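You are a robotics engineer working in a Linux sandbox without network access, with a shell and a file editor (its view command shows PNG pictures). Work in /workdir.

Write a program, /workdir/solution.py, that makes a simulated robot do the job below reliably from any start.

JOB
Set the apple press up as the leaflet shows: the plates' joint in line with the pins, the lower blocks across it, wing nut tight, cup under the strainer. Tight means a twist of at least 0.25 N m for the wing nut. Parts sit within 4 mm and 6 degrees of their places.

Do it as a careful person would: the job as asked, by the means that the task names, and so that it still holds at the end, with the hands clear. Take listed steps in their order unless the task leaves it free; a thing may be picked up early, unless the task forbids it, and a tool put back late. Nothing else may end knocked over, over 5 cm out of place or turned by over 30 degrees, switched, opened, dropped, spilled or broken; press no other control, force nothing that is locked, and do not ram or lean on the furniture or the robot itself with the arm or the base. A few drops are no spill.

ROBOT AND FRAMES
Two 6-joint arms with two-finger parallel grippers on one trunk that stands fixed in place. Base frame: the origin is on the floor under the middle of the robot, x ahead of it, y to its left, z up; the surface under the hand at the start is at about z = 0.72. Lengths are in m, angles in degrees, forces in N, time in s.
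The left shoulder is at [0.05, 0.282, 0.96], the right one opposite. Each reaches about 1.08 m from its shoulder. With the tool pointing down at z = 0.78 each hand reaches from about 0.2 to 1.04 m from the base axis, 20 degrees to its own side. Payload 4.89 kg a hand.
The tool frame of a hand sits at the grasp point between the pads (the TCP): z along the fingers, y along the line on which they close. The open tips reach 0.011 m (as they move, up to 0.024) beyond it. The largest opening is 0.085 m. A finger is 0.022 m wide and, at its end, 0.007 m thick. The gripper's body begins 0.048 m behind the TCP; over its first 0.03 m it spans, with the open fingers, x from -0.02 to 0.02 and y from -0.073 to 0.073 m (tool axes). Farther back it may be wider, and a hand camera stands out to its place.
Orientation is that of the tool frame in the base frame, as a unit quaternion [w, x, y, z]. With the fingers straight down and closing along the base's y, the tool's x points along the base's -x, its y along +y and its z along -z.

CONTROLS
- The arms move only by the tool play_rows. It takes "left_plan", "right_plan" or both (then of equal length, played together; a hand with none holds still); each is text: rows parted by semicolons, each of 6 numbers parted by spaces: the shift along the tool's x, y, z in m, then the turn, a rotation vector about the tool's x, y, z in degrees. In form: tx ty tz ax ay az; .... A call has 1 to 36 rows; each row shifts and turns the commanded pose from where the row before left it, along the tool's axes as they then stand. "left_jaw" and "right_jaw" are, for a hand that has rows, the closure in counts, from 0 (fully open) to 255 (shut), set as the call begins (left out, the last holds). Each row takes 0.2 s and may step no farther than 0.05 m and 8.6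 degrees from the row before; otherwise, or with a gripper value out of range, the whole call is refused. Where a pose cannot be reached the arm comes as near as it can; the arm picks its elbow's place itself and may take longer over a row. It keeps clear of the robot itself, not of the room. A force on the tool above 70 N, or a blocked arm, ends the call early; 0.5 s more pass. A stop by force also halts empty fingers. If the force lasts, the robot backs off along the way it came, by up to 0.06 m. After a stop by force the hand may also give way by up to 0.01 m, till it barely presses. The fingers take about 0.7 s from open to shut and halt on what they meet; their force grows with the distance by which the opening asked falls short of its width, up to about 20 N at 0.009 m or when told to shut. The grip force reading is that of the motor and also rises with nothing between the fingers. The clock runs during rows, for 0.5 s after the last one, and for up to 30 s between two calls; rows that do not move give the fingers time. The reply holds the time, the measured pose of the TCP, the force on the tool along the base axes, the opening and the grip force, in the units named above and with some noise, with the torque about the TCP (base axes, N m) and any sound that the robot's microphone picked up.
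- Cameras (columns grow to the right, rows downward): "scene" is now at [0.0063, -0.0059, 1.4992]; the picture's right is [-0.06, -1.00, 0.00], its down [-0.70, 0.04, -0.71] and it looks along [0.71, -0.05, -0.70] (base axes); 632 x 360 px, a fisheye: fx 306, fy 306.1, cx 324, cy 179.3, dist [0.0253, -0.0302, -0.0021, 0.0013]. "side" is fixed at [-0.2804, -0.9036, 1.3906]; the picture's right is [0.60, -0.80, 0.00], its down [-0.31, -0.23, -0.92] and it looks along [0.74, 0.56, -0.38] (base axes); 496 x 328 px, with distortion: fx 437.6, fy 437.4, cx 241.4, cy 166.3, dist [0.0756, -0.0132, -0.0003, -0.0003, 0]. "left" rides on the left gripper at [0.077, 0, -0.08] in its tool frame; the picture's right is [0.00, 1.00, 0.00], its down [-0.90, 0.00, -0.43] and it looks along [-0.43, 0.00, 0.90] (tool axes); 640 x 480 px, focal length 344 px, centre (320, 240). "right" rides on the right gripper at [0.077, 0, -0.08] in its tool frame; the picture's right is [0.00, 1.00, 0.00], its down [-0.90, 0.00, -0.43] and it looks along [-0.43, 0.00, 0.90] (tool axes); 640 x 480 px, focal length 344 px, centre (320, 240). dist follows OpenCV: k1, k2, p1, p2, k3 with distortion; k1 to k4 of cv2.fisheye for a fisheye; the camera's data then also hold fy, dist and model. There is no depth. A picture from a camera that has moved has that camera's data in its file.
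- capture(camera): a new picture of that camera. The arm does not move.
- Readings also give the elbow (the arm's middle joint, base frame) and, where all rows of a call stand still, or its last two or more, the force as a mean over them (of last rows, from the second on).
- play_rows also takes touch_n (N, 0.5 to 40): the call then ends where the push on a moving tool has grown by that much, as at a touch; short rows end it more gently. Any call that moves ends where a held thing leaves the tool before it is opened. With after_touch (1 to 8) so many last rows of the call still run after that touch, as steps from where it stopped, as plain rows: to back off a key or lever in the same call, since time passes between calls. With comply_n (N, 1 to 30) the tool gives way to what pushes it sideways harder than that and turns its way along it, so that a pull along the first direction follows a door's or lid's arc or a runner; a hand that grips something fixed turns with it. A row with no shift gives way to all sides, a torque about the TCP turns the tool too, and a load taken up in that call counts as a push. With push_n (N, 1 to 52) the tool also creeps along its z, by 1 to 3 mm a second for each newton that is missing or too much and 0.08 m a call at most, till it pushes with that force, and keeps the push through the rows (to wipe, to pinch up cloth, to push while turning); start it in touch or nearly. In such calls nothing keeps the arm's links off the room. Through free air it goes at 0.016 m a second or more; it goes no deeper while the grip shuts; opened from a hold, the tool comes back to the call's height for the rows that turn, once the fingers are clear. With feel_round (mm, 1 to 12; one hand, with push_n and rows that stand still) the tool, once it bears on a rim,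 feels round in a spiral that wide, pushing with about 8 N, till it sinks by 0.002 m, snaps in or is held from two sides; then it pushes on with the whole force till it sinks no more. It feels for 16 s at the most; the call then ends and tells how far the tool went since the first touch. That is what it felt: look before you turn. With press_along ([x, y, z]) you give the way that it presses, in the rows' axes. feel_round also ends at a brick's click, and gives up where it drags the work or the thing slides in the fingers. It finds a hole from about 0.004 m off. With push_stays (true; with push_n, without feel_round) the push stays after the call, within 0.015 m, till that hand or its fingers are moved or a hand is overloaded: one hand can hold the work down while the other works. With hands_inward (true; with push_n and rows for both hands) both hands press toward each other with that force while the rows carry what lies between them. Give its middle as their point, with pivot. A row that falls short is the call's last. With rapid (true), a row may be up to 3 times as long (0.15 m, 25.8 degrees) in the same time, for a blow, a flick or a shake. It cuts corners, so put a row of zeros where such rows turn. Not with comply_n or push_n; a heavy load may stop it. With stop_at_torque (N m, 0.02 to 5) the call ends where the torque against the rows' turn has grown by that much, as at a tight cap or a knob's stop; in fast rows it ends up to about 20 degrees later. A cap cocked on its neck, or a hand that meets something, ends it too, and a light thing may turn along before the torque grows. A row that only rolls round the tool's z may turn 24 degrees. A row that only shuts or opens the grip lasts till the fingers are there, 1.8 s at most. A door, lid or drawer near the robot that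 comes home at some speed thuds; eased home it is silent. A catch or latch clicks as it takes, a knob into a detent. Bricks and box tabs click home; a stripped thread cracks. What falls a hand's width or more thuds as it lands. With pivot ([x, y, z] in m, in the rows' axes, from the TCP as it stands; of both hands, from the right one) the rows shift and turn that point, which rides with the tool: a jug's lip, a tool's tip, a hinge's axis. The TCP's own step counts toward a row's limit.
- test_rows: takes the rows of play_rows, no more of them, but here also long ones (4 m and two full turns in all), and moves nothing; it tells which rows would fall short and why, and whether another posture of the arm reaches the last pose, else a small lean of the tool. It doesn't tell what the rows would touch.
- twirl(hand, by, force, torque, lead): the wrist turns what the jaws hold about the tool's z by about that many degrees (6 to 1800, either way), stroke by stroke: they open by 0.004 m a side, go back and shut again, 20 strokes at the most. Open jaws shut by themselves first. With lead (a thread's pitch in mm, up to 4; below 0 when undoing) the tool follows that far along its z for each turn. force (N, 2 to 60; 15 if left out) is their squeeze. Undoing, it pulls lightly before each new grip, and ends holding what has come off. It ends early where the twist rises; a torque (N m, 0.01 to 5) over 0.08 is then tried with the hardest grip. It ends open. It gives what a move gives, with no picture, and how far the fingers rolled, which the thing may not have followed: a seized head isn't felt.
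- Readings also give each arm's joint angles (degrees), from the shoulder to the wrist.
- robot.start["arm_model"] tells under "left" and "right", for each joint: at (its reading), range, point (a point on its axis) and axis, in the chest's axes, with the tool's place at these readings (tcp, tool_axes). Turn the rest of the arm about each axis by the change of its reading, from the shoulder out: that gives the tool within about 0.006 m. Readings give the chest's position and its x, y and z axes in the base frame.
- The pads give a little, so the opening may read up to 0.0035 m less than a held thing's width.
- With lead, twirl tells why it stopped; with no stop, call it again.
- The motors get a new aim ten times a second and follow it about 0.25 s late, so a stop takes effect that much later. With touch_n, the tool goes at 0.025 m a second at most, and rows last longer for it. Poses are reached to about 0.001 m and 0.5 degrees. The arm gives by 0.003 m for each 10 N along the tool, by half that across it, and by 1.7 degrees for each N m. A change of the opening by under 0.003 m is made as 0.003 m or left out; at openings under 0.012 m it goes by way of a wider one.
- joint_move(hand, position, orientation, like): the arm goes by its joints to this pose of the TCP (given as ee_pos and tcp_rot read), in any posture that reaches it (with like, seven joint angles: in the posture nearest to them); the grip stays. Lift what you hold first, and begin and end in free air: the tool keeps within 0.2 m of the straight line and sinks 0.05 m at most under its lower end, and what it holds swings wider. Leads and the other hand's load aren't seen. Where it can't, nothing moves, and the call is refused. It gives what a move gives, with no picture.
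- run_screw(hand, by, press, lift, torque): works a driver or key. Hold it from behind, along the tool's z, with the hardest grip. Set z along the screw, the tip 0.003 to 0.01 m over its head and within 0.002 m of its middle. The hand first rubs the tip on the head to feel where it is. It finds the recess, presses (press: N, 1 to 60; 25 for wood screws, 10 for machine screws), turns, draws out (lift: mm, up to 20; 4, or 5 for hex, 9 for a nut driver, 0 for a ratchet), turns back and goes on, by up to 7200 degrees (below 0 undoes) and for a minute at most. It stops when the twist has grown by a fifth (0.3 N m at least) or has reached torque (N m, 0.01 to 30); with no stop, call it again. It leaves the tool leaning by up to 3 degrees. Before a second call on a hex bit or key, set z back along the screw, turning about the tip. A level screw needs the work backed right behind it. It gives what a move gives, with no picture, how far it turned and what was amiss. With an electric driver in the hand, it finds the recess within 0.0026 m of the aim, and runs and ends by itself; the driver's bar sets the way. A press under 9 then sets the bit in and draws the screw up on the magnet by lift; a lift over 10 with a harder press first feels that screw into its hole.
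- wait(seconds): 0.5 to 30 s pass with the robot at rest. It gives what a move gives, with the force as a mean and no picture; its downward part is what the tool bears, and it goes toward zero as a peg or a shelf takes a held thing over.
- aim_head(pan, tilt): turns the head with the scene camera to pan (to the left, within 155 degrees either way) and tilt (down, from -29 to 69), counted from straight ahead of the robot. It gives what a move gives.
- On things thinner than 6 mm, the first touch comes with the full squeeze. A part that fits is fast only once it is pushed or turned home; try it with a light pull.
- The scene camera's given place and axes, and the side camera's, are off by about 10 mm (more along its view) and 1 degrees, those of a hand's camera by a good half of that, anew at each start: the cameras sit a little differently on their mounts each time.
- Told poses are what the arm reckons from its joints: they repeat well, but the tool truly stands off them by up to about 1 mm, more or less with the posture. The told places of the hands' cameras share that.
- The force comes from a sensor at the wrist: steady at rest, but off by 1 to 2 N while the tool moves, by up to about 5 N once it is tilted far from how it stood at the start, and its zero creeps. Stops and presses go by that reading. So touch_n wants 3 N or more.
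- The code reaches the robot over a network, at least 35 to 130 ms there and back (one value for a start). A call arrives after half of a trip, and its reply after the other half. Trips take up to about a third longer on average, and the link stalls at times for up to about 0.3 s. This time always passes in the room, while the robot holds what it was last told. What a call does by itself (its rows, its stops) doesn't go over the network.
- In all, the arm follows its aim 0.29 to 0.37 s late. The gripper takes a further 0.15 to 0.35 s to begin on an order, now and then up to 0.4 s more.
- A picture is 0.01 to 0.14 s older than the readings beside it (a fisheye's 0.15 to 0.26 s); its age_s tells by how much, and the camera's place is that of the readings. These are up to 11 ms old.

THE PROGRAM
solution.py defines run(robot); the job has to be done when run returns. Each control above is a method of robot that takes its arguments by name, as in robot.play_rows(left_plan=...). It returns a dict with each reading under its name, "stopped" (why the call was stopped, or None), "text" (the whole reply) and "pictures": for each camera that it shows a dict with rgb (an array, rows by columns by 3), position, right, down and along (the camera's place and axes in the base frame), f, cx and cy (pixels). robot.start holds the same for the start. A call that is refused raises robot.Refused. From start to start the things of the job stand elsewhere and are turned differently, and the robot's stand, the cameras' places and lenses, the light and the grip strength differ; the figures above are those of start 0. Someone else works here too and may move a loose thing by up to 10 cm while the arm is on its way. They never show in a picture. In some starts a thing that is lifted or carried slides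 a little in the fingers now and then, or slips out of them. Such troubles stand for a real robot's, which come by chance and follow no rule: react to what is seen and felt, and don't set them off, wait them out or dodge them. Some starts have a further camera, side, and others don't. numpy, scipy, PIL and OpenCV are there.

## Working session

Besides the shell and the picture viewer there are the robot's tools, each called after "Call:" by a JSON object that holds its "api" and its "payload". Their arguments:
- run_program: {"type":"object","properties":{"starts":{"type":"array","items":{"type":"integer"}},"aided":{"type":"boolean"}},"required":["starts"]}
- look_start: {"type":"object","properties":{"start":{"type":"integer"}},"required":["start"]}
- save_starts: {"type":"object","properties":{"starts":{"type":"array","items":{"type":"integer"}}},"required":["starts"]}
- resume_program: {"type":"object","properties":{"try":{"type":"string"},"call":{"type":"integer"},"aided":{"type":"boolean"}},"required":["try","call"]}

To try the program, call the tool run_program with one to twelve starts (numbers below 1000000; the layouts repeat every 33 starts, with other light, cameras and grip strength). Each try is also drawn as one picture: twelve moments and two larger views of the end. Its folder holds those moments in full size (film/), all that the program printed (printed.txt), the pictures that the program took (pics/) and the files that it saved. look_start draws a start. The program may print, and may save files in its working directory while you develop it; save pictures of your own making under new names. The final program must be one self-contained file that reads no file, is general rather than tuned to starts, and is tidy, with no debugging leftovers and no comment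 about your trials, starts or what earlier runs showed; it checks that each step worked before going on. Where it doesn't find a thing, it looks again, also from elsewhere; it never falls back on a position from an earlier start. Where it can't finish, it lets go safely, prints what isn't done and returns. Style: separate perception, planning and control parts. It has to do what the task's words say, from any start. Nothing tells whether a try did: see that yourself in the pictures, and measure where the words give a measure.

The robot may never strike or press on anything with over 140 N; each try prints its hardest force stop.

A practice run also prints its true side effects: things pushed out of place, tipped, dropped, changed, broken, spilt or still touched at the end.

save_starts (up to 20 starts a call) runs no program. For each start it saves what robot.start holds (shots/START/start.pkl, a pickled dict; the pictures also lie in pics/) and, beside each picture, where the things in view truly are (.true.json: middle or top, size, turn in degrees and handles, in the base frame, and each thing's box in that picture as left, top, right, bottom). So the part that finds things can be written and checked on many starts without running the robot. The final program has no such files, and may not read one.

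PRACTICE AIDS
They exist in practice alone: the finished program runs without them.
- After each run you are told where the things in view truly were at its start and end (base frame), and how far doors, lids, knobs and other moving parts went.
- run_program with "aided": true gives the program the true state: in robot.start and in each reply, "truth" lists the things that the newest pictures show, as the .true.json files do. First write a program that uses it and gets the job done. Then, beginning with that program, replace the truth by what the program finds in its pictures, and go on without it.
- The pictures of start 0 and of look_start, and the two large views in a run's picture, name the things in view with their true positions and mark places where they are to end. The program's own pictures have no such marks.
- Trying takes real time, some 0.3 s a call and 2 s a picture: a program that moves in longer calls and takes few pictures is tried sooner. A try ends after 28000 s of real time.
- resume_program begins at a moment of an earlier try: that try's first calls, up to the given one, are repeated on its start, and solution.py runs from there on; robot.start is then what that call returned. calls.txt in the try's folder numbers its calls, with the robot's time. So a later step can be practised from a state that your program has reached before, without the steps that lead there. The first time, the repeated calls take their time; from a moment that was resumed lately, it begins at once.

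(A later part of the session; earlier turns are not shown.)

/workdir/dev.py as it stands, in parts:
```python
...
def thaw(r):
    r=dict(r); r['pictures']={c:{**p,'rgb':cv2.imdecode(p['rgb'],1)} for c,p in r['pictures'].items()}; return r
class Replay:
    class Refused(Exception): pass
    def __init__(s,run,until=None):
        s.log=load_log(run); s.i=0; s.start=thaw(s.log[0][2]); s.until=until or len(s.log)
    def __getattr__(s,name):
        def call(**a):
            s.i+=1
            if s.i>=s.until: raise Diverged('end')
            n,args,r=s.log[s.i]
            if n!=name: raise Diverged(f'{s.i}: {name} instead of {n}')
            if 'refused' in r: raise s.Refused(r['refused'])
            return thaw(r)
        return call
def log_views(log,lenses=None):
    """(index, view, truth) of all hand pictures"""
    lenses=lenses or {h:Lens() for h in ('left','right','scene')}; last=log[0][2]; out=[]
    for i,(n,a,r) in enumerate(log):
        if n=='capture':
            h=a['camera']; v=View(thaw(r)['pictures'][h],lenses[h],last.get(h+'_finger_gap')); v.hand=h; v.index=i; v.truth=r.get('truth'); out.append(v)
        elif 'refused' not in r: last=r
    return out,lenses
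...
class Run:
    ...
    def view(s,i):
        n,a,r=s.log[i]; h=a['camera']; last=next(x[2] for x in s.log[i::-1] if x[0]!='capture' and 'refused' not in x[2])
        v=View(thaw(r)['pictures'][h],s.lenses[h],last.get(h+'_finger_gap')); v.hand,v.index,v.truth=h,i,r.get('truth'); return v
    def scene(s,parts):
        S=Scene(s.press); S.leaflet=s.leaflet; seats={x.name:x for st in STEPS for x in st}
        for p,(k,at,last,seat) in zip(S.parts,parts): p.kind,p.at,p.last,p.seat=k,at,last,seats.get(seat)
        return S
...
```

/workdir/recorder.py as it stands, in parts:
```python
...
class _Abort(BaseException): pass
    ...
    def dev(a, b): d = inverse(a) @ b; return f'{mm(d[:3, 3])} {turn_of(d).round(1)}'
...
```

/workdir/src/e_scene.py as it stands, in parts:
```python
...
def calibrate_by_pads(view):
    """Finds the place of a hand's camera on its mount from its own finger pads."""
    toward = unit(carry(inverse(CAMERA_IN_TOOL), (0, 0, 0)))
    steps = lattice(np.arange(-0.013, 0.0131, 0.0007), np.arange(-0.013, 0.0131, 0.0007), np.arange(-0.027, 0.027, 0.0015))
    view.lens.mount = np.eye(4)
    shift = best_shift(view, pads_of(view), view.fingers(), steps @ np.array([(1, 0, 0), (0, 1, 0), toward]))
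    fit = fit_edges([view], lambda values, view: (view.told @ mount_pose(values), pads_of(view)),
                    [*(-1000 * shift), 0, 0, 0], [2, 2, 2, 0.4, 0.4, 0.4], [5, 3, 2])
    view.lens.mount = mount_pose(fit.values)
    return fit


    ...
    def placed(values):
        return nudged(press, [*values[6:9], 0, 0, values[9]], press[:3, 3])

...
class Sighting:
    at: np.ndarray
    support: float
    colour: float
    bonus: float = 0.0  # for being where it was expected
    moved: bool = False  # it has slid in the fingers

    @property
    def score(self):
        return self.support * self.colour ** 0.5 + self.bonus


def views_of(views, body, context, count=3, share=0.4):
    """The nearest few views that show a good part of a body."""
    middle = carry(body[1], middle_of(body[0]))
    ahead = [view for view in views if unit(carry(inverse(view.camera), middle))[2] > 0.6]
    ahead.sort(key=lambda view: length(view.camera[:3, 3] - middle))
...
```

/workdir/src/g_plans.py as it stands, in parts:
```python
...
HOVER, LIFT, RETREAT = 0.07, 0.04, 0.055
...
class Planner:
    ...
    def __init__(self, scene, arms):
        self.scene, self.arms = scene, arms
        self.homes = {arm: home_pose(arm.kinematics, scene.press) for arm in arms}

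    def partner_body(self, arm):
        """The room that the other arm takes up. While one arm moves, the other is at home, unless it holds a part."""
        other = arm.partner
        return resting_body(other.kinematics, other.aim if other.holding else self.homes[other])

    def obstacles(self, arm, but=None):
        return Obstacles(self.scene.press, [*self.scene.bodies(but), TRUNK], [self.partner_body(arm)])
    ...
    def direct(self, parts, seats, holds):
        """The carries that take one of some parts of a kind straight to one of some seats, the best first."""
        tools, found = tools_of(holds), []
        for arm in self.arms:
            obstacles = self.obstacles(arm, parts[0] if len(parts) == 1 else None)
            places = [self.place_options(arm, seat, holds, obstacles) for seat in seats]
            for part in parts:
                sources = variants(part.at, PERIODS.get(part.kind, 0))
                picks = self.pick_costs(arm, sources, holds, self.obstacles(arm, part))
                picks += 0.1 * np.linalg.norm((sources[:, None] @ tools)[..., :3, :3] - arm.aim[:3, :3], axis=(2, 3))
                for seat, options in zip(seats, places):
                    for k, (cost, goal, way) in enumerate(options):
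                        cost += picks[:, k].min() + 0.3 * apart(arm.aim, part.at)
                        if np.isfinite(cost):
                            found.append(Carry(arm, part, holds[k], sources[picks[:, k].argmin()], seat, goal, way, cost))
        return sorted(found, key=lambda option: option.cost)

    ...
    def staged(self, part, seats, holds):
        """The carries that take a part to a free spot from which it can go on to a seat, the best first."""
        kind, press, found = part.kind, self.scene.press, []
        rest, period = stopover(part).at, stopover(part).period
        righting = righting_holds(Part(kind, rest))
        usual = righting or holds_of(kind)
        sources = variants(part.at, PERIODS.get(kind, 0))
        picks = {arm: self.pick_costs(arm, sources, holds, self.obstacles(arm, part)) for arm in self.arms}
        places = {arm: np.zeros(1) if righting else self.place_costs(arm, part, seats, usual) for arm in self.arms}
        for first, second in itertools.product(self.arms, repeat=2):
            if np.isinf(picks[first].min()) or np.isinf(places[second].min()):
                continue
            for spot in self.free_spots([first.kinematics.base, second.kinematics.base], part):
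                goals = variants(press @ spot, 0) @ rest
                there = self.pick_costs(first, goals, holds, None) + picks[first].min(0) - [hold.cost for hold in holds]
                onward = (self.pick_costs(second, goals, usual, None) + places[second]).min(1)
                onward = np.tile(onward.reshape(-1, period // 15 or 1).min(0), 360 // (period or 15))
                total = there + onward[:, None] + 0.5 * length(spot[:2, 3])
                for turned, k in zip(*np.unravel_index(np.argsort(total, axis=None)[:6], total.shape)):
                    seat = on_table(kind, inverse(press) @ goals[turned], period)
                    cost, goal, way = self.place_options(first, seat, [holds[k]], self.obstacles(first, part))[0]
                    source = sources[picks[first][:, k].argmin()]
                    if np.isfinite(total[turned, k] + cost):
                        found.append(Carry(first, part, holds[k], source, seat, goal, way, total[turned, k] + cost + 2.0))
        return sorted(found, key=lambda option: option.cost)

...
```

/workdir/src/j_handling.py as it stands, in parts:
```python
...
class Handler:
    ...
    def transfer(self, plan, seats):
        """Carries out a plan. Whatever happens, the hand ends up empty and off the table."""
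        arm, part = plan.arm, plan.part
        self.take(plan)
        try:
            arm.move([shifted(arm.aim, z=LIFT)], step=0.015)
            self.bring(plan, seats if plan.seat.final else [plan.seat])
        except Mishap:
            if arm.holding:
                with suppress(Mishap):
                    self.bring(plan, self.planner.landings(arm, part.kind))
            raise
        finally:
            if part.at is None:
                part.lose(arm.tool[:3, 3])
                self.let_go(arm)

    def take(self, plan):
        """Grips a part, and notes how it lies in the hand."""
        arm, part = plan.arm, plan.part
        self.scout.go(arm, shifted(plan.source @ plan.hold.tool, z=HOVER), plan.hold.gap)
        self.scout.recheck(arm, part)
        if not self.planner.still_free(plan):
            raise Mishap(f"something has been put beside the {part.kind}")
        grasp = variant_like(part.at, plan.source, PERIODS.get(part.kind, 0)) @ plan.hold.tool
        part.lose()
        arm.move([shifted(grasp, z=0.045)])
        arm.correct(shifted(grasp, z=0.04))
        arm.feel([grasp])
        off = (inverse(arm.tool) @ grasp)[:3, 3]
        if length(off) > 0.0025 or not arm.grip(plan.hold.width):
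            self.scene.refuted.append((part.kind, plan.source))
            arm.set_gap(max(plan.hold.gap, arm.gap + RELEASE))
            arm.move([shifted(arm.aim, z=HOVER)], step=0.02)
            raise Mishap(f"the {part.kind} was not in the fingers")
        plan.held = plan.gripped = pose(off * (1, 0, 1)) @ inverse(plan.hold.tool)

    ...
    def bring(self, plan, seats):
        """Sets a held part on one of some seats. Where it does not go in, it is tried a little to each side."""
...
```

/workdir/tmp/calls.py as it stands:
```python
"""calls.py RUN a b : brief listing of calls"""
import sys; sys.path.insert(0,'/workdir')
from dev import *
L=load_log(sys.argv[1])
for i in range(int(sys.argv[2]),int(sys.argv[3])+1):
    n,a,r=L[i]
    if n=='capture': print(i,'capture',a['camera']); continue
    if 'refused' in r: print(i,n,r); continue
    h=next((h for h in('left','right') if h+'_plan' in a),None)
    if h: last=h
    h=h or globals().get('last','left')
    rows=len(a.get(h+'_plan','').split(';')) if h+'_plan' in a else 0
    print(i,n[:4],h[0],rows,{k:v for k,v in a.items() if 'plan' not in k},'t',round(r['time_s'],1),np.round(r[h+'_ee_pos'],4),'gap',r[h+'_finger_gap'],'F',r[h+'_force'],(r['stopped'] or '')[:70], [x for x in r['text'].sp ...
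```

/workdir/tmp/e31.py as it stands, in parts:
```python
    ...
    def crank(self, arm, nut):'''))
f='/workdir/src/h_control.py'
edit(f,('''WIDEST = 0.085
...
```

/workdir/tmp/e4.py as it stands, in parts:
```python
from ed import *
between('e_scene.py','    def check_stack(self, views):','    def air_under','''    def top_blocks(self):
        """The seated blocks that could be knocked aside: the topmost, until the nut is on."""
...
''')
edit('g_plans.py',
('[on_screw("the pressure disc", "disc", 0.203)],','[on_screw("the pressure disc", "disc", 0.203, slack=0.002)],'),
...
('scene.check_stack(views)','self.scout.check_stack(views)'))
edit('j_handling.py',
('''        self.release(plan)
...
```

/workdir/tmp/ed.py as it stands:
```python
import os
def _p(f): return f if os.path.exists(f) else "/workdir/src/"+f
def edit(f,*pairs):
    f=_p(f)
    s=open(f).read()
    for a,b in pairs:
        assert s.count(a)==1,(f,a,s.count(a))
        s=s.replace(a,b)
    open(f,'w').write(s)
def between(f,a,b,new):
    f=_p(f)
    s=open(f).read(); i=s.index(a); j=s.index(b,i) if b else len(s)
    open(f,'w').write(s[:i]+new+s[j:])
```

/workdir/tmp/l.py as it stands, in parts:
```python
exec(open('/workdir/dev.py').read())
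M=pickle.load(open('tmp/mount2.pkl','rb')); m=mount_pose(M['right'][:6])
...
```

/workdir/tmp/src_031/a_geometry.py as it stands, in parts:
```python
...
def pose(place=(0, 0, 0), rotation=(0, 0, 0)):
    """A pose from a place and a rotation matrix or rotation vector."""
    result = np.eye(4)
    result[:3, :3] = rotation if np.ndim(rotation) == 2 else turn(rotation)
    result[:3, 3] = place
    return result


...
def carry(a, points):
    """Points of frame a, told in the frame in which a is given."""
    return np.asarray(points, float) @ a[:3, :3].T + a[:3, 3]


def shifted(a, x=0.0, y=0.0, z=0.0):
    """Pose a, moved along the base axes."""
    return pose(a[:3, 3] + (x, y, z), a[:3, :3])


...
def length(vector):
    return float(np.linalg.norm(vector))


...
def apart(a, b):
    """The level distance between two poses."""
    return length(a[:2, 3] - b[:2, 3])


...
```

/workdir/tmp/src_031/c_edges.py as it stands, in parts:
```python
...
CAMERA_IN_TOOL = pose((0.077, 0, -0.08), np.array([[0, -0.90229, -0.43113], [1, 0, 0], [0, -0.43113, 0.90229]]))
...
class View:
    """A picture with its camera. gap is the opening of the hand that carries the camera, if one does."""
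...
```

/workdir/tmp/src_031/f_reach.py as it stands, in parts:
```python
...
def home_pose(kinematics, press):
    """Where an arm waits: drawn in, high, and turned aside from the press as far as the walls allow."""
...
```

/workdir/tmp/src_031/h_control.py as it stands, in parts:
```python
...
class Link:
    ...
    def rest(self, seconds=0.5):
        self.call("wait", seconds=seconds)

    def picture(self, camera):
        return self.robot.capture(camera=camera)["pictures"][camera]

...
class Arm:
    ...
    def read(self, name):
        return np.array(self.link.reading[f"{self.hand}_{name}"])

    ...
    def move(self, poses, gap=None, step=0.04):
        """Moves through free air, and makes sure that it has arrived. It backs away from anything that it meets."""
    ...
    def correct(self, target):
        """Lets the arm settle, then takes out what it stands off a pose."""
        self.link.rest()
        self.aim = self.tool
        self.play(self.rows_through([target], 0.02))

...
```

```bash
cd /workdir; grep -B1 -A1 "not in the fingers" runs/03[124]*/debug.txt | grep -v start77 | grep -v Trying | sed 's/runs.//; s/.debug.txt//' | cut -c1-150
cat > tmp/e35.py <<'E'
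from ed import *
edit('h_control.py',
('''    @property
    def tool(self):
        rotation = Rotation.from_quat(np.roll(self.read("tcp_rot"), -1)).as_matrix()
        return self.lens.drift @ pose(self.read("ee_pos"), rotation)
''','''    @property
    def reckoned(self):
        """The pose of the tool as this arm tells it."""
        return pose(self.read("ee_pos"), Rotation.from_quat(np.roll(self.read("tcp_rot"), -1)).as_matrix())

    @property
    def tool(self):
        return self.lens.drift @ self.reckoned
'''),
('''        self.link.rest()
        return View(self.link.picture(self.hand), self.lens, self.gap)
''','''        """A view from the resting hand. The camera is placed by the tool, to which it is calibrated."""
        self.link.rest()
        place = carry(self.reckoned, CAMERA_IN_TOOL[:3, 3])
        return View({**self.link.picture(self.hand), "position": place}, self.lens, self.gap)
'''))
edit('e_scene.py',('np.arange(-0.027, 0.027, 0.0015)','np.arange(-0.024, 0.033, 0.0015)'))
edit('g_plans.py',
('''        self.homes = {arm: home_pose(arm.kinematics, scene.press) for arm in arms}
''','''        self.homes = {arm: home_pose(arm.kinematics, scene.press) for arm in arms}
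        self.failed = []  # the carries that did not work out

    def distrust(self, arm, kind, hold=None):
        """The extra cost of an arm, and more so of a hold, that has failed on a kind of part more than once."""
        failed = [plan for plan in self.failed if plan.arm is arm and plan.part.kind == kind]
        return 1.2 * len(failed[1:]) + 0.5 * sum(plan.hold is hold for plan in failed[1:])
'''),
('''cost += picks[:, k].min() + 0.3 * apart(arm.aim, part.at)
''','''cost += picks[:, k].min() + 0.3 * apart(arm.aim, part.at) + self.distrust(arm, part.kind, holds[k])
'''),
('''total = there + onward[:, None] + 0.5 * length(spot[:2, 3])''','''total = there + onward[:, None] + 0.5 * length(spot[:2, 3]) + self.distrust(second, kind)'''))
edit('j_handling.py',
('''        self.take(plan)
        try:
            arm.move([shifted(arm.aim, z=LIFT)], step=0.015)
            self.bring(plan, seats if plan.seat.final else [plan.seat])
        except Mishap:
            if arm.holding:
                with suppress(Mishap):
''','''        self.take(plan)
        try:
            arm.move([shifted(arm.aim, z=LIFT)], step=0.015)
            self.bring(plan, seats if plan.seat.final else [plan.seat])
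        except Mishap:
            if arm.holding:
                self.planner.failed.append(plan)
                with suppress(Mishap):
'''),
('''            self.scene.refuted.append((part.kind, plan.source))
''','''            self.scene.refuted.append((part.kind, plan.source))
            self.planner.failed.append(plan)
'''))
edit('/workdir/dev.py',
('''        v=View(thaw(r)['pictures'][h],s.lenses[h],last.get(h+'_finger_gap')); v.hand''','''        v=View(placed(thaw(r)['pictures'][h],last,h),s.lenses[h],last.get(h+'_finger_gap')); v.hand'''),
('''h=a['camera']; v=View(thaw(r)['pictures'][h],lenses[h]''','''h=a['camera']; v=View(placed(thaw(r)['pictures'][h],last,h),lenses[h]'''),
('class Replay:','''def placed(p,r,h):
    if h+'_ee_pos' not in r: return p
    return {**p,'position':carry(pose(r[h+'_ee_pos'],Rotation.from_quat(np.roll(r[h+'_tcp_rot'],-1)).as_matrix()),CAMERA_IN_TOOL[:3,3])}
class Replay:'''))
E
cd tmp && python e35.py && cd .. && python build.py
```

```text
031_start49-[296] plan left the pressure disc 0.34 lean 0  [-191.  134.   -1.] [ -0.   0. 121.]
031_start49-[317] search disc False [314, 317] [-192.   57.   -1.] [-0. -0. 90.]
--
031_start52-[149] plan right the rear half plate 3.08 lean 40  [-280. -165.   -0.] [ 0. -0.  1.]
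031_start52-[169] search plate False [166, 169] [-278.  -70.   -0.] [0. 0. 5.]
--
032_start62-[147] plan left the rear half plate 3.03 lean 40  [-135.  -19.    0.] [ 0.  0. 85.]
032_start62-[163] search plate False [160, 163] [-186.  -63.   -0.] [ 0. -0. 89.]
--
032_start63-[244] plan right the rear upper block 1.66 lean 20  [ 281. -124.    0.] [  -0.    0. -172.]
032_start63-[260] search block False [257, 260] [ 190. -141.    0.] [   0.    0. -171.]
--
032_start67-[140] plan left the rear half plate 0.74 lean 0  [-286.   48.   -0.] [ 0.  0. 94.]
032_start67-[159] search plate False [156, 159] [-346.   76.   -0.] [ 0.  0. 96.]
--
034_start69-[247] plan right the rear upper block 1.97 lean 20  [372. -91.  -0.] [  0.  -0. 157.]
034_start69-[263] search block False [260, 263] [313. -53.  -0.] [ -0.  -0. 156.]
--
034_start72-[296] plan left the pressure disc 0.21 lean 0  [-502.   18.   -1.] [ -0.  -0. 152.]
034_start72-[318] search disc False [315, 318] [-528.  -64.   -1.] [-0. -0. 91.]
--
034_start73-[139] plan left the plate on a free spot 5.15 lean 40  [-67. 225.   0.] [  -0.    0. -137.]
034_start73-[155] search plate False [152, 155] [ 26. 198.  -0.] [  -0.    0. -143.]
--
034_start75-[372] plan left the pressure disc 0.25 lean 0  [-497.   47.   -0.] [ -0.   0. 151.]
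034_start75-[394] search disc False [391, 394] [-410.   32.   -0.] [-0.  0. 91.]
--
--
--
034_start78-[185] plan right the right lower block 1.85 lean 20  [ 517. -128.   -0.] [ 0.  0. 88.]
034_start78-[206] search block False [203, 206] [ 484. -187.   -0.] [ 0. -0. 88.]
--
034_start79-[115] plan left the front half plate 0.76 lean 10  [-332.  -44.   -1.] [-0.  0. 83.]
034_start79-[133] search plate False [130, 133] [-395.  -72.   -0.] [ 0.  0. 84.]
2741 lines
```

Call:
{"api": "run_program", "payload": {"starts": [77,80,81,82,83,84,85,86,87,88,89,90]}}

```text
start 77: the program ran to its end; ended at 1060 s after 453 calls; force stops 0; side effects: none; picture: runs/036_start77/film.png
truly, at the start (base frame, m): basket pin middle [0.733, 0.164, 0.757], turned -69.0 degrees; basket pin middle [0.777, 0.182, 0.757], turned -69.0 degrees; half plate middle [0.57, -0.135, 0.736], turned 62.0 degrees; half plate middle [1.053, 0.044, 0.736], turned -136.0 degrees; oak block middle [0.755, -0.628, 0.731], turned -173.0 degrees; oak block middle [0.58, -0.61, 0.731], turned -36.0 degrees; oak block middle [0.847, -0.56, 0.731], turned 3.0 degrees; oak block middle [0.613, -0.338, 0.731], turned 177.0 degrees; iron pressure disc middle [0.888, 0.312, 0.729], turned -151.0 degrees; brass washer middle [0.913, -0.359, 0.724], turned -145.0 degrees; little strainer middle [0.893, -0.486, 0.73], turned -5.0 degrees; green enamel cup middle [0.762, -0.376, 0.744], turned -19.0 degrees; wing nut middle [0.631, -0.391, 0.735], turned 1.0 degrees; pin holder middle [0.755, 0.173, 0.737], turned 21.0 degrees
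truly, at the end (base frame, m): basket pin middle [0.787, -0.019, 0.858], turned -136.0 degrees; basket pin middle [0.787, -0.192, 0.858], turned 7.0 degrees; half plate middle [0.756, -0.105, 0.881], turned 90.0 degrees; half plate middle [0.819, -0.105, 0.881], turned -90.0 degrees; oak block middle [0.82, -0.104, 0.912], turned -90.0 degrees; oak block middle [0.753, -0.105, 0.912], turned 90.0 degrees; oak block middle [0.788, -0.072, 0.89], turned 0.0 degrees; oak block middle [0.788, -0.137, 0.89], turned -180.0 degrees; iron pressure disc middle [0.787, -0.104, 0.932], turned 180.0 degrees; brass washer middle [0.788, -0.104, 0.945], turned -83.0 degrees; little strainer middle [0.787, -0.248, 0.799], turned 41.0 degrees; green enamel cup middle [0.787, -0.249, 0.756], turned 27.0 degrees; wing nut middle [0.787, -0.105, 0.965], turned 19.0 degrees
[442] Adjusting the cup [ 4.   0.3 -0.3] [ 0.2  0.1 -0.1]
[453] The press is set up.

start 80: the program ran to its end; ended at 1081 s after 492 calls; force stops 0; side effects: none; picture: runs/036_start80/film.png
truly, at the start (base frame, m): basket pin middle [0.629, 0.269, 0.757], turned -112.0 degrees; basket pin middle [0.674, 0.25, 0.757], turned -112.0 degrees; half plate middle [0.956, 0.008, 0.736], turned 97.0 degrees; half plate middle [0.627, 0.125, 0.736], turned 125.0 degrees; oak block middle [0.819, -0.412, 0.731], turned -164.0 degrees; oak block middle [0.69, -0.63, 0.731], turned 26.0 degrees; oak block middle [0.514, -0.41, 0.731], turned 53.0 degrees; oak block middle [0.891, -0.585, 0.731], turned -47.0 degrees; iron pressure disc middle [0.835, 0.243, 0.729], turned -150.0 degrees; brass washer middle [0.601, -0.366, 0.724], turned -53.0 degrees; little strainer middle [0.603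, -0.503, 0.73], turned -126.0 degrees; green enamel cup middle [0.543, -0.223, 0.744], turned -40.0 degrees; wing nut middle [0.601, -0.044, 0.735], turned -69.0 degrees
truly, at the end (base frame, m): basket pin middle [0.737, -0.191, 0.858], turned -40.0 degrees; basket pin middle [0.737, -0.019, 0.858], turned 174.0 degrees; half plate middle [0.769, -0.105, 0.881], turned -90.0 degrees; half plate middle [0.705, -0.105, 0.881], turned 90.0 degrees; oak block middle [0.738, -0.138, 0.89], turned 180.0 degrees; oak block middle [0.769, -0.104, 0.912], turned 90.0 degrees; oak block middle [0.704, -0.104, 0.912], turned 90.0 degrees; oak block middle [0.736, -0.072, 0.89], turned 0.0 degrees; iron pressure disc middle [0.737, -0.105, 0.932], turned -172.0 degrees; brass washer middle [0.738, -0.105, 0.945], turned -8.0 degrees; little strainer middle [0.737, -0.248, 0.799], turned -7.0 degrees; green enamel cup middle [0.738, -0.247, 0.756], turned 36.0 degrees; wing nut middle [0.737, -0.105, 0.965], turned -29.0 degrees
[492] The press is set up.

start 81: the program ran to its end; ended at 965 s after 456 calls; force stops 0; side effects: none; picture: runs/036_start81/film.png
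truly, at the start (base frame, m): basket pin middle [0.497, 0.184, 0.757], turned -97.0 degrees; basket pin middle [0.545, 0.178, 0.757], turned -97.0 degrees; half plate middle [0.673, 0.082, 0.736], turned -1.0 degrees; half plate middle [0.768, 0.174, 0.736], turned 179.0 degrees; oak block middle [0.575, -0.545, 0.731], turned 80.0 degrees; oak block middle [0.701, -0.712, 0.731], turned -48.0 degrees; oak block middle [0.649, -0.377, 0.731], turned -32.0 degrees; oak block middle [0.481, -0.507, 0.731], turned 121.0 degrees; iron pressure disc middle [0.757, 0.355, 0.729], turned -94.0 degrees; brass washer middle [0.441, -0.592, 0.724], turned 72.0 degrees; little strainer middle [0.507, -0.323, 0.73], turned 29.0 degrees; green enamel cup middle [0.499, -0.147, 0.744], turned -77.0 degrees; wing nut middle [0.654, -0.505, 0.735], turned -41.0 degrees; pin holder middle [0.521, 0.181, 0.737], turned -7.0 degrees
truly, at the end (base frame, m): basket pin middle [0.687, -0.191, 0.858], turned -141.0 degrees; basket pin middle [0.687, -0.019, 0.858], turned 157.0 degrees; half plate middle [0.655, -0.105, 0.881], turned 90.0 degrees; half plate middle [0.72, -0.105, 0.881], turned -90.0 degrees; oak block middle [0.719, -0.104, 0.912], turned -90.0 degrees; oak block middle [0.687, -0.138, 0.89], turned 0.0 degrees; oak block middle [0.688, -0.072, 0.89], turned 0.0 degrees; oak block middle [0.654, -0.105, 0.912], turned -90.0 degrees; iron pressure disc middle [0.687, -0.105, 0.932], turned -124.0 degrees; brass washer middle [0.687, -0.105, 0.945], turned 177.0 degrees; little strainer middle [0.687, -0.248, 0.799], turned 75.0 degrees; green enamel cup middle [0.686, -0.248, 0.756], turned -2.0 degrees; wing nut middle [0.687, -0.105, 0.965], turned 19.0 degrees
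[252] Trying again: the block was not in the fingers.
[456] The press is set up.

start 82: the program ran to its end; ended at 942 s after 429 calls; force stops 0; side effects: none; picture: runs/036_start82/film.png
truly, at the start (base frame, m): basket pin middle [0.659, 0.387, 0.757], turned -101.0 degrees; basket pin middle [0.706, 0.378, 0.757], turned -101.0 degrees; half plate middle [0.489, 0.165, 0.736], turned 2.0 degrees; half plate middle [0.901, 0.39, 0.736], turned -169.0 degrees; oak block middle [0.509, -0.475, 0.731], turned 79.0 degrees; oak block middle [0.637, -0.376, 0.731], turned 23.0 degrees; oak block middle [0.598, -0.213, 0.731], turned 133.0 degrees; oak block middle [0.589, -0.505, 0.731], turned 132.0 degrees; iron pressure disc middle [0.821, 0.236, 0.729], turned -105.0 degrees; brass washer middle [0.669, -0.476, 0.724], turned -62.0 degrees; little strainer middle [0.79, -0.296, 0.73], turned 8.0 degrees; green enamel cup middle [0.512, -0.355, 0.744], turned 18.0 degrees; wing nut middle [0.836, -0.066, 0.735], turned -136.0 degrees
truly, at the end (base frame, m): basket pin middle [0.687, 0.131, 0.858], turned 141.0 degrees; basket pin middle [0.687, -0.041, 0.858], turned -156.0 degrees; half plate middle [0.655, 0.045, 0.881], turned 90.0 degrees; half plate middle [0.719, 0.044, 0.881], turned -90.0 degrees; oak block middle [0.72, 0.043, 0.912], turned 90.0 degrees; oak block middle [0.687, 0.078, 0.89], turned 0.0 degrees; oak block middle [0.654, 0.046, 0.912], turned -90.0 degrees; oak block middle [0.686, 0.012, 0.89], turned 180.0 degrees; iron pressure disc middle [0.687, 0.044, 0.932], turned -76.0 degrees; brass washer middle [0.688, 0.046, 0.945], turned 7.0 degrees; little strainer middle [0.687, -0.098, 0.799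], turned 38.0 degrees; green enamel cup middle [0.686, -0.096, 0.756], turned 153.0 degrees; wing nut middle [0.687, 0.045, 0.965], turned -146.0 degrees
[249] Trying again: the block was not in the fingers.
[429] The press is set up.

start 83: the program ran to its end; ended at 911 s after 422 calls; force stops 0; side effects: none; picture: runs/036_start83/film.png
truly, at the start (base frame, m): basket pin middle [0.678, 0.404, 0.757], turned -84.0 degrees; basket pin middle [0.726, 0.409, 0.757], turned -84.0 degrees; half plate middle [0.828, 0.249, 0.736], turned -61.0 degrees; half plate middle [0.905, 0.427, 0.736], turned -81.0 degrees; oak block middle [0.654, -0.258, 0.731], turned -91.0 degrees; oak block middle [0.554, -0.351, 0.731], turned 107.0 degrees; oak block middle [0.714, -0.263, 0.731], turned -80.0 degrees; oak block middle [0.589, -0.128, 0.731], turned 49.0 degrees; iron pressure disc middle [0.984, 0.144, 0.729], turned -112.0 degrees; brass washer middle [0.769, -0.33, 0.724], turned -89.0 degrees; little strainer middle [0.867, -0.522, 0.73], turned 125.0 degrees; green enamel cup middle [0.816, -0.256, 0.744], turned -87.0 degrees; wing nut middle [0.883, -0.317, 0.735], turned 0.0 degrees
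truly, at the end (base frame, m): basket pin middle [0.787, -0.042, 0.858], turned -157.0 degrees; basket pin middle [0.787, 0.131, 0.858], turned -156.0 degrees; half plate middle [0.756, 0.045, 0.881], turned 90.0 degrees; half plate middle [0.82, 0.044, 0.881], turned -90.0 degrees; oak block middle [0.788, 0.011, 0.89], turned -1.0 degrees; oak block middle [0.788, 0.077, 0.89], turned -180.0 degrees; oak block middle [0.821, 0.046, 0.912], turned -90.0 degrees; oak block middle [0.755, 0.045, 0.912], turned 90.0 degrees; iron pressure disc middle [0.787, 0.044, 0.932], turned -97.0 degrees; brass washer middle [0.788, 0.045, 0.945], turned -59.0 degrees; little strainer middle [0.787, -0.098, 0.799], turned 170.0 degrees; green enamel cup middle [0.789, -0.097, 0.756], turned -55.0 degrees; wing nut middle [0.787, 0.045, 0.965], turned 32.0 degrees
[422] The press is set up.

start 84: the program ran to its end; ended at 974 s after 237 calls; force stops 0; side effects: none; picture: runs/036_start84/film.png
truly, at the start (base frame, m): basket pin middle [0.652, 0.268, 0.757], turned -73.0 degrees; basket pin middle [0.698, 0.282, 0.757], turned -73.0 degrees; half plate middle [0.628, 0.031, 0.736], turned 81.0 degrees; half plate middle [1.043, 0.103, 0.736], turned -102.0 degrees; oak block middle [0.843, -0.439, 0.731], turned 25.0 degrees; oak block middle [0.76, -0.559, 0.731], turned -48.0 degrees; oak block middle [0.939, -0.472, 0.731], turned 109.0 degrees; oak block middle [0.674, -0.374, 0.731], turned -97.0 degrees; iron pressure disc middle [0.776, 0.135, 0.729], turned 33.0 degrees; brass washer middle [0.631, -0.286, 0.724], turned 53.0 degrees; little strainer middle [0.828, -0.314, 0.73], turned 6.0 degrees; green enamel cup middle [0.922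, -0.319, 0.744], turned 3.0 degrees; wing nut middle [0.75, -0.642, 0.735], turned -1.0 degrees; pin holder middle [0.675, 0.275, 0.737], turned 17.0 degrees
truly, at the end (base frame, m): basket pin middle [0.837, 0.031, 0.858], turned -156.0 degrees; basket pin middle [0.796, 0.029, 0.738], turned -165.0 degrees; half plate middle [0.628, 0.031, 0.736], turned 81.0 degrees; half plate middle [1.043, 0.103, 0.736], turned -102.0 degrees; oak block middle [0.843, -0.439, 0.731], turned 25.0 degrees; oak block middle [0.76, -0.559, 0.731], turned -48.0 degrees; oak block middle [0.939, -0.472, 0.731], turned 109.0 degrees; oak block middle [0.674, -0.374, 0.731], turned -97.0 degrees; iron pressure disc middle [0.776, 0.135, 0.729], turned 33.0 degrees; brass washer middle [0.631, -0.286, 0.724], turned 53.0 degrees; little strainer middle [0.828, -0.314, 0.73], turned 6.0 degrees; green enamel cup middle [0.922, -0.319, 0.744], turned 3.0 degrees; wing nut middle [0.75, -0.642, 0.735], turned -1.0 degrees; pin holder middle [0.675, 0.275, 0.737], turned 17.0 degrees
[97] Trying again: the part has slipped out of the fingers.
[113] Dragging pin [-116.  -48.   14.] [-10.  85.  11.]
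[113] Trying again: there is no way to take the pin.
[125] Dragging pin [-116.  -48.   14.] [-10.  85.  11.]
[125] Trying again: there is no way to take the pin.
[137] Dragging pin [-116.  -48.   14.] [-10.  85.  11.]
[137] Trying again: there is no way to take the pin.
[151] Dragging pin [-116.  -48.   14.] [-10.  85.  11.]
[151] Trying again: there is no way to take the pin.
[163] Dragging pin [-116.  -48.   14.] [-10.  85.  11.]
[163] Trying again: there is no way to take the pin.
[175] Dragging pin [-116.  -48.   14.] [-10.  85.  10.]
[175] Trying again: there is no way to take the pin.
[187] Dragging pin [-116.  -48.   14.] [-10.  85.  11.]
[187] Trying again: there is no way to take the pin.
[201] Dragging pin [-116.  -48.   14.] [-10.  85.  11.]
[201] Trying again: there is no way to take the pin.
[213] Dragging pin [-116.  -48.   14.] [-10.  85.  11.]
[213] Trying again: there is no way to take the pin.
[225] Dragging pin [-116.  -48.   14.] [-10.  85.  11.]
[225] Trying again: there is no way to take the pin.
[237] Dragging pin [-116.  -48.   14.] [-10.  85.  11.]
[237] Trying again: there is no way to take the pin.
ABORT

start 85: the program ran to its end; ended at 920 s after 437 calls; force stops 0; side effects: none; picture: runs/036_start85/film.png
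truly, at the start (base frame, m): basket pin middle [0.813, 0.358, 0.757], turned -104.0 degrees; basket pin middle [0.859, 0.347, 0.757], turned -104.0 degrees; half plate middle [0.587, -0.026, 0.736], turned 177.0 degrees; half plate middle [0.705, 0.225, 0.736], turned -89.0 degrees; oak block middle [0.662, -0.459, 0.731], turned 18.0 degrees; oak block middle [0.813, -0.61, 0.731], turned 158.0 degrees; oak block middle [0.871, -0.306, 0.731], turned 105.0 degrees; oak block middle [0.965, -0.542, 0.731], turned -126.0 degrees; iron pressure disc middle [1.036, 0.118, 0.729], turned -121.0 degrees; brass washer middle [0.755, -0.373, 0.724], turned 158.0 degrees; little strainer middle [0.943, -0.392, 0.73], turned -75.0 degrees; green enamel cup middle [0.794, -0.52, 0.744], turned -39.0 degrees; wing nut middle [0.855, -0.415, 0.735], turned 161.0 degrees
truly, at the end (base frame, m): basket pin middle [0.837, 0.031, 0.858], turned 138.0 degrees; basket pin middle [0.837, -0.141, 0.858], turned -114.0 degrees; half plate middle [0.805, -0.056, 0.881], turned 90.0 degrees; half plate middle [0.869, -0.055, 0.881], turned -90.0 degrees; oak block middle [0.838, -0.088, 0.89], turned 0.0 degrees; oak block middle [0.803, -0.054, 0.912], turned -89.0 degrees; oak block middle [0.87, -0.054, 0.912], turned 90.0 degrees; oak block middle [0.837, -0.021, 0.89], turned 180.0 degrees; iron pressure disc middle [0.836, -0.055, 0.932], turned -127.0 degrees; brass washer middle [0.837, -0.054, 0.945], turned 114.0 degrees; little strainer middle [0.837, -0.198, 0.799], turned -31.0 degrees; green enamel cup middle [0.836, -0.198, 0.756], turned 7.0 degrees; wing nut middle [0.837, -0.055, 0.965], turned -148.0 degrees
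[307] Trying again: the washer was not in the fingers.
[437] The press is set up.

start 86: the program ran to its end; ended at 1501 s after 590 calls; force stops 0; side effects: none; picture: runs/036_start86/film.png
truly, at the start (base frame, m): basket pin middle [0.544, 0.547, 0.757], turned -114.0 degrees; basket pin middle [0.588, 0.527, 0.757], turned -114.0 degrees; half plate middle [0.94, 0.393, 0.736], turned 40.0 degrees; half plate middle [0.779, 0.483, 0.736], turned 115.0 degrees; oak block middle [0.526, -0.01, 0.731], turned 25.0 degrees; oak block middle [0.698, -0.204, 0.731], turned -124.0 degrees; oak block middle [0.555, 0.099, 0.731], turned -94.0 degrees; oak block middle [0.782, -0.007, 0.731], turned -108.0 degrees; iron pressure disc middle [0.92, 0.537, 0.729], turned -15.0 degrees; brass washer middle [0.898, 0.238, 0.724], turned -118.0 degrees; little strainer middle [0.92, -0.021, 0.73], turned 76.0 degrees; green enamel cup middle [0.82, -0.165, 0.744], turned 73.0 degrees; wing nut middle [0.643, -0.024, 0.735], turned -95.0 degrees; pin holder middle [0.566, 0.537, 0.737], turned -24.0 degrees
truly, at the end (base frame, m): basket pin middle [0.737, 0.159, 0.858], turned 156.0 degrees; basket pin middle [0.737, 0.331, 0.858], turned 151.0 degrees; half plate middle [0.769, 0.244, 0.881], turned -90.0 degrees; half plate middle [0.705, 0.245, 0.881], turned 90.0 degrees; oak block middle [0.737, 0.212, 0.89], turned 0.0 degrees; oak block middle [0.705, 0.244, 0.912], turned -90.0 degrees; oak block middle [0.739, 0.277, 0.89], turned 0.0 degrees; oak block middle [0.77, 0.245, 0.912], turned 90.0 degrees; iron pressure disc middle [0.737, 0.245, 0.932], turned -1.0 degrees; brass washer middle [0.737, 0.245, 0.945], turned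 -172.0 degrees; little strainer middle [0.737, 0.102, 0.799], turned 128.0 degrees; green enamel cup middle [0.737, 0.102, 0.756], turned 111.0 degrees; wing nut middle [0.737, 0.245, 0.965], turned 7.0 degrees
[187] Trying again: the part has slipped out of the fingers.
[245] Trying again: the part has slipped out of the fingers.
[268] Trying again: the block was not in the fingers.
[293] Trying again: the part has slipped out of the fingers.
[500] Trying again: the part has slipped out of the fingers.
[553] Trying again: the part has slipped out of the fingers.
[590] The press is set up.

start 87: the program ran to its end; ended at 1067 s after 456 calls; force stops 0; side effects: none; picture: runs/036_start87/film.png
truly, at the start (base frame, m): basket pin middle [0.536, 0.358, 0.757], turned -87.0 degrees; basket pin middle [0.584, 0.361, 0.757], turned -87.0 degrees; half plate middle [0.499, 0.182, 0.736], turned -81.0 degrees; half plate middle [0.75, 0.338, 0.736], turned -35.0 degrees; oak block middle [0.768, -0.24, 0.731], turned -23.0 degrees; oak block middle [0.75, -0.349, 0.731], turned 114.0 degrees; oak block middle [0.836, -0.006, 0.731], turned 104.0 degrees; oak block middle [0.511, -0.216, 0.731], turned -76.0 degrees; iron pressure disc middle [0.931, 0.406, 0.729], turned 27.0 degrees; brass washer middle [0.48, -0.101, 0.724], turned 103.0 degrees; little strainer middle [0.765, -0.162, 0.73], turned 151.0 degrees; green enamel cup middle [0.65, -0.259, 0.744], turned -172.0 degrees; wing nut middle [0.531, -0.339, 0.735], turned -47.0 degrees; pin holder middle [0.56, 0.359, 0.737], turned 3.0 degrees
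truly, at the end (base frame, m): basket pin middle [0.687, 0.01, 0.858], turned -151.0 degrees; basket pin middle [0.687, 0.181, 0.858], turned -157.0 degrees; half plate middle [0.72, 0.095, 0.881], turned -90.0 degrees; half plate middle [0.655, 0.095, 0.881], turned 90.0 degrees; oak block middle [0.688, 0.063, 0.89], turned 0.0 degrees; oak block middle [0.687, 0.128, 0.89], turned 180.0 degrees; oak block middle [0.654, 0.096, 0.912], turned 91.0 degrees; oak block middle [0.719, 0.096, 0.912], turned -89.0 degrees; iron pressure disc middle [0.687, 0.094, 0.932], turned -22.0 degrees; brass washer middle [0.687, 0.095, 0.945], turned 82.0 degrees; little strainer middle [0.688, -0.048, 0.799], turned -179.0 degrees; green enamel cup middle [0.687, -0.047, 0.756], turned -127.0 degrees; wing nut middle [0.687, 0.095, 0.965], turned 38.0 degrees
[246] Trying again: the part has slipped out of the fingers.
[297] Trying again: the part has slipped out of the fingers.
[456] The press is set up.

start 88: the program ran to its end; ended at 860 s after 406 calls; force stops 0; side effects: none; picture: runs/036_start88/film.png
truly, at the start (base frame, m): basket pin middle [0.284, 0.78, 0.757], turned -35.0 degrees; basket pin middle [0.312, 0.819, 0.757], turned -35.0 degrees; half plate middle [0.674, 0.762, 0.736], turned 19.0 degrees; half plate middle [0.374, 0.688, 0.736], turned 98.0 degrees; oak block middle [0.982, 0.04, 0.731], turned -77.0 degrees; oak block middle [0.95, 0.368, 0.731], turned 22.0 degrees; oak block middle [0.928, 0.2, 0.731], turned -78.0 degrees; oak block middle [0.572, 0.235, 0.731], turned 55.0 degrees; iron pressure disc middle [0.454, 0.837, 0.729], turned 158.0 degrees; brass washer middle [0.752, 0.562, 0.724], turned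 -27.0 degrees; little strainer middle [0.687, 0.213, 0.73], turned -79.0 degrees; green enamel cup middle [0.776, 0.292, 0.744], turned 80.0 degrees; wing nut middle [0.485, 0.367, 0.735], turned 128.0 degrees; pin holder middle [0.298, 0.799, 0.737], turned 55.0 degrees
truly, at the end (base frame, m): basket pin middle [0.657, 0.456, 0.858], turned -126.0 degrees; half plate middle [0.573, 0.495, 0.881], turned 135.0 degrees; half plate middle [0.618, 0.541, 0.881], turned -45.0 degrees; oak block middle [0.619, 0.54, 0.912], turned -44.0 degrees; oak block middle [0.572, 0.541, 0.89], turned 45.0 degrees; oak block middle [0.572, 0.494, 0.912], turned -45.0 degrees; oak block middle [0.619, 0.495, 0.89], turned 45.0 degrees; iron pressure disc middle [0.594, 0.518, 0.932], turned 158.0 degrees; brass washer middle [0.595, 0.517, 0.945], turned -86.0 degrees; little strainer middle [0.696, 0.417, 0.799], turned -109.0 degrees; green enamel cup middle [0.696, 0.417, 0.756], turned 156.0 degrees; wing nut middle [0.595, 0.518, 0.965], turned -141.0 degrees; pin holder middle [0.298, 0.799, 0.737], turned 55.0 degrees
[406] The press is set up.

start 89: the program ran to its end; ended at 1001 s after 456 calls; force stops 0; side effects: none; picture: runs/036_start89/film.png
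truly, at the start (base frame, m): basket pin middle [0.818, 0.402, 0.757], turned -94.0 degrees; basket pin middle [0.866, 0.398, 0.757], turned -94.0 degrees; half plate middle [0.568, -0.074, 0.736], turned -137.0 degrees; half plate middle [1.02, 0.135, 0.736], turned 97.0 degrees; oak block middle [0.946, -0.382, 0.731], turned -62.0 degrees; oak block middle [0.568, -0.506, 0.731], turned -118.0 degrees; oak block middle [0.787, -0.27, 0.731], turned -145.0 degrees; oak block middle [0.913, -0.256, 0.731], turned 88.0 degrees; iron pressure disc middle [0.724, 0.21, 0.729], turned -156.0 degrees; brass washer middle [0.874, -0.476, 0.724], turned 10.0 degrees; little strainer middle [0.575, -0.212, 0.73], turned 3.0 degrees; green enamel cup middle [0.783, -0.528, 0.744], turned -114.0 degrees; wing nut middle [0.708, -0.395, 0.735], turned -44.0 degrees
truly, at the end (base frame, m): basket pin middle [0.787, 0.081, 0.858], turned 149.0 degrees; basket pin middle [0.787, -0.091, 0.858], turned -111.0 degrees; half plate middle [0.756, -0.004, 0.881], turned 90.0 degrees; half plate middle [0.819, -0.004, 0.881], turned -90.0 degrees; oak block middle [0.787, 0.029, 0.89], turned 0.0 degrees; oak block middle [0.82, -0.004, 0.912], turned -89.0 degrees; oak block middle [0.789, -0.037, 0.89], turned -180.0 degrees; oak block middle [0.753, -0.004, 0.912], turned 91.0 degrees; iron pressure disc middle [0.788, -0.005, 0.932], turned 173.0 degrees; brass washer middle [0.787, -0.004, 0.945], turned 56.0 degrees; little strainer middle [0.787, -0.147, 0.799], turned 34.0 degrees; green enamel cup middle [0.787, -0.147, 0.756], turned -54.0 degrees; wing nut middle [0.787, -0.005, 0.965], turned 34.0 degrees
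[456] The press is set up.

start 90: the program ran to its end; ended at 984 s after 450 calls; force stops 0; side effects: none; picture: runs/036_start90/film.png
truly, at the start (base frame, m): basket pin middle [0.83, 0.383, 0.757], turned -82.0 degrees; basket pin middle [0.878, 0.39, 0.757], turned -82.0 degrees; half plate middle [1.039, 0.166, 0.736], turned 140.0 degrees; half plate middle [0.619, 0.27, 0.736], turned -106.0 degrees; oak block middle [0.884, -0.34, 0.731], turned -120.0 degrees; oak block middle [0.631, -0.202, 0.731], turned -120.0 degrees; oak block middle [0.817, -0.475, 0.731], turned 83.0 degrees; oak block middle [0.671, -0.387, 0.731], turned 124.0 degrees; iron pressure disc middle [0.922, 0.482, 0.729], turned 8.0 degrees; brass washer middle [0.652, -0.073, 0.724], turned 33.0 degrees; little strainer middle [0.747, -0.324, 0.73], turned 85.0 degrees; green enamel cup middle [0.649, 0.046, 0.744], turned 82.0 degrees; wing nut middle [0.764, -0.186, 0.735], turned 33.0 degrees
truly, at the end (base frame, m): basket pin middle [0.837, 0.18, 0.858], turned -155.0 degrees; basket pin middle [0.837, 0.009, 0.858], turned -153.0 degrees; half plate middle [0.87, 0.095, 0.881], turned -90.0 degrees; half plate middle [0.805, 0.095, 0.881], turned 90.0 degrees; oak block middle [0.804, 0.096, 0.912], turned -90.0 degrees; oak block middle [0.838, 0.127, 0.89], turned 179.0 degrees; oak block middle [0.87, 0.095, 0.912], turned 90.0 degrees; oak block middle [0.837, 0.062, 0.89], turned -180.0 degrees; iron pressure disc middle [0.838, 0.095, 0.932], turned -53.0 degrees; brass washer middle [0.838, 0.094, 0.945], turned 19.0 degrees; little strainer middle [0.837, -0.048, 0.799], turned 130.0 degrees; green enamel cup middle [0.836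, -0.047, 0.756], turned 97.0 degrees; wing nut middle [0.837, 0.095, 0.965], turned 30.0 degrees
[450] The press is set up.
```

```bash
cd /workdir; head -30 runs/036_start84/debug.txt; python tmp/calls.py 036_start84 84 100 | cut -c1-170; cat tmp/v1.py; python tmp/v1.py 036_start84 110 113
```

```text
[27] calibrated 6 0.81 [-0.55  5.03  7.78  0.57 -0.29  0.49  2.97  1.59  0.3   0.02]
[53] calibrated 6 0.76 [-0.16  2.96  1.5  -0.98  0.38  0.29  1.22 -0.79  0.47  0.03]
[53] missing []
[53] plan left the pin opposite the spout 1.3 lean 10  [-324. -185.    4.] [ 0. -0. 90.]
[65]    held 1 False 0.84 [ 1.  -0.3 -0.4] [-0.3 -0.7 -0. ]
[68]    anchor [ 0.5  1.  -0.4] [ 0.1 -0.   0. ]
[69]    held 2 False 0.86 [ 1.  -0.5  0.1] [-0.4 -1.  -0. ]
[76]    lower the pin opposite the spout True [-0.1  0.1  0.9]
[80]    sits 0.88 [-0.8 -0.2 -0.5] [-0.2 -0.  -0. ] miss 0.15
[80] plan right the pin by the spout 1.97 lean 20  [-337. -140.    4.] [  0.  -0. 135.]
[94] let go 0.0 [-163. -111.  145.] [-166.   45.   29.]
[97] Trying again: the part has slipped out of the fingers.
[110]    anchor [ 0.8 -0.3 -0.4] [ 0.  -0.1 -0.1]
[113]    anchor [0.3 0.9 0.4] [0.2 0.  0. ]
[113]    examine [-116.  -46.   12.] [-10.  85.  11.] [110, 113] [-116.  -48.   14.] [-10.  85.  11.]
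[113] search pin True [102, 105, 110, 113] [-116.  -48.   14.] [-10.  85.  11.]
[113] Dragging pin [-116.  -48.   14.] [-10.  85.  11.]
[113] Trying again: there is no way to take the pin.
[122]    anchor [ 0.8 -0.2 -0.4] [ 0.  -0.1 -0.1]
[125]    anchor [0.4 0.9 0.3] [ 0.3 -0.   0.1]
[125]    examine [-114.  -47.   12.] [-10.  85.  11.] [122, 125] [-116.  -48.   14.] [-10.  85.  11.]
[125] search pin True [116, 119, 122, 125] [-116.  -48.   14.] [-10.  85.  11.]
[125] Dragging pin [-116.  -48.   14.] [-10.  85.  11.]
[125] Trying again: there is no way to take the pin.
[134]    anchor [ 0.9 -0.2 -0.5] [ 0.  -0.1 -0.1]
[137]    anchor [0.5 1.1 0.5] [0.2 0.  0. ]
[137]    examine [-111.  -47.   11.] [-11.  83.  14.] [134, 137] [-116.  -48.   14.] [-10.  85.  11.]
[137] search pin True [128, 131, 134, 137] [-116.  -48.   14.] [-10.  85.  11.]
[137] Dragging pin [-116.  -48.   14.] [-10.  85.  11.]
[137] Trying again: there is no way to take the pin.
84 play r 36 {'right_jaw': 171} t 231.6 [ 0.7788 -0.0257  0.9282] gap 0.0285 F [-1.3, 0.5, -0.8]  []
85 play r 13 {'right_jaw': 171} t 235.0 [0.6946 0.2812 0.8797] gap 0.0285 F [-2.1, -0.1, -0.8]  []
86 wait r 0 {'seconds': 0.5} t 236.1 [0.6947 0.2811 0.8798] gap 0.0285 F [-2.2, -0.3, -0.8]  []
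87 capture right
88 play r 1 {} t 237.4 [0.6945 0.2801 0.8547] gap 0.0285 F [-1.7, -0.1, -0.2]  []
89 wait r 0 {'seconds': 0.5} t 238.4 [0.6944 0.2801 0.8549] gap 0.0285 F [-1.8, 0.1, -0.1]  []
90 play r 1 {} t 239.4 [0.6942 0.2791 0.8477] gap 0.0285 F [-1.8, -0.9, -0.2]  []
91 play r 11 {'touch_n': 5.0} t 242.3 [0.6943 0.2791 0.8086] gap 0.0285 F [-1.7, -0.1, -0.2]  []
92 play r 3 {'right_jaw': 255} t 244.3 [0.6943 0.2791 0.8085] gap 0.014 F [-2.1, -0.4, -0.1]  []
93 play r 3 {} t 245.6 [0.6943 0.2791 0.8476] gap 0.014 F [-2.5, -0.3, -0.6]  []
94 play r 34 {} t 248.8 [0.7257 0.1088 0.8652] gap 0.0 F [-2.0, -1.1, -0.3] stopped in row 13 (right hand): the held thing left the tool; the comm ['heard: thud']
95 wait r 0 {'seconds': 0.5} t 249.8 [0.7258 0.1087 0.8652] gap 0.0 F [-1.9, -0.8, -0.3]  []
96 play r 2 {'right_jaw': 234} t 251.4 [0.7258 0.1087 0.8652] gap 0.008 F [-1.9, -0.8, -0.4]  []
97 play r 3 {'touch_n': 8} t 252.9 [0.7257 0.1082 0.8847] gap 0.008 F [-2.1, -0.2, -0.4]  []
98 play r 36 {'right_jaw': 0} t 262.0 [ 0.4477 -0.6272  1.0711] gap 0.0853 F [-0.1, 0.6, 0.0]  []
99 play r 6 {'right_jaw': 0} t 264.0 [ 0.3189 -0.6572  1.1104] gap 0.0853 F [0.2, 0.1, 0.3]  []
100 play l 28 {'left_jaw': 0} t 270.4 [0.7027 0.112  1.1096] gap 0.0853 F [1.0, 0.3, -0.6]  []
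import sys; sys.path.insert(0,'/workdir')
from dev import *
R=Run(sys.argv[1]); ims=[]
for i in map(int,sys.argv[2:]):
    v=R.view(i); im=np.ascontiguousarray(overlay(v,[],1)); cv2.putText(im,str(i),(8,24),0,.8,(0,255,255),2); ims.append(im)
grid(ims,min(len(ims),3 if len(ims)>4 else 2),'/workdir/tmp/o.png')
```

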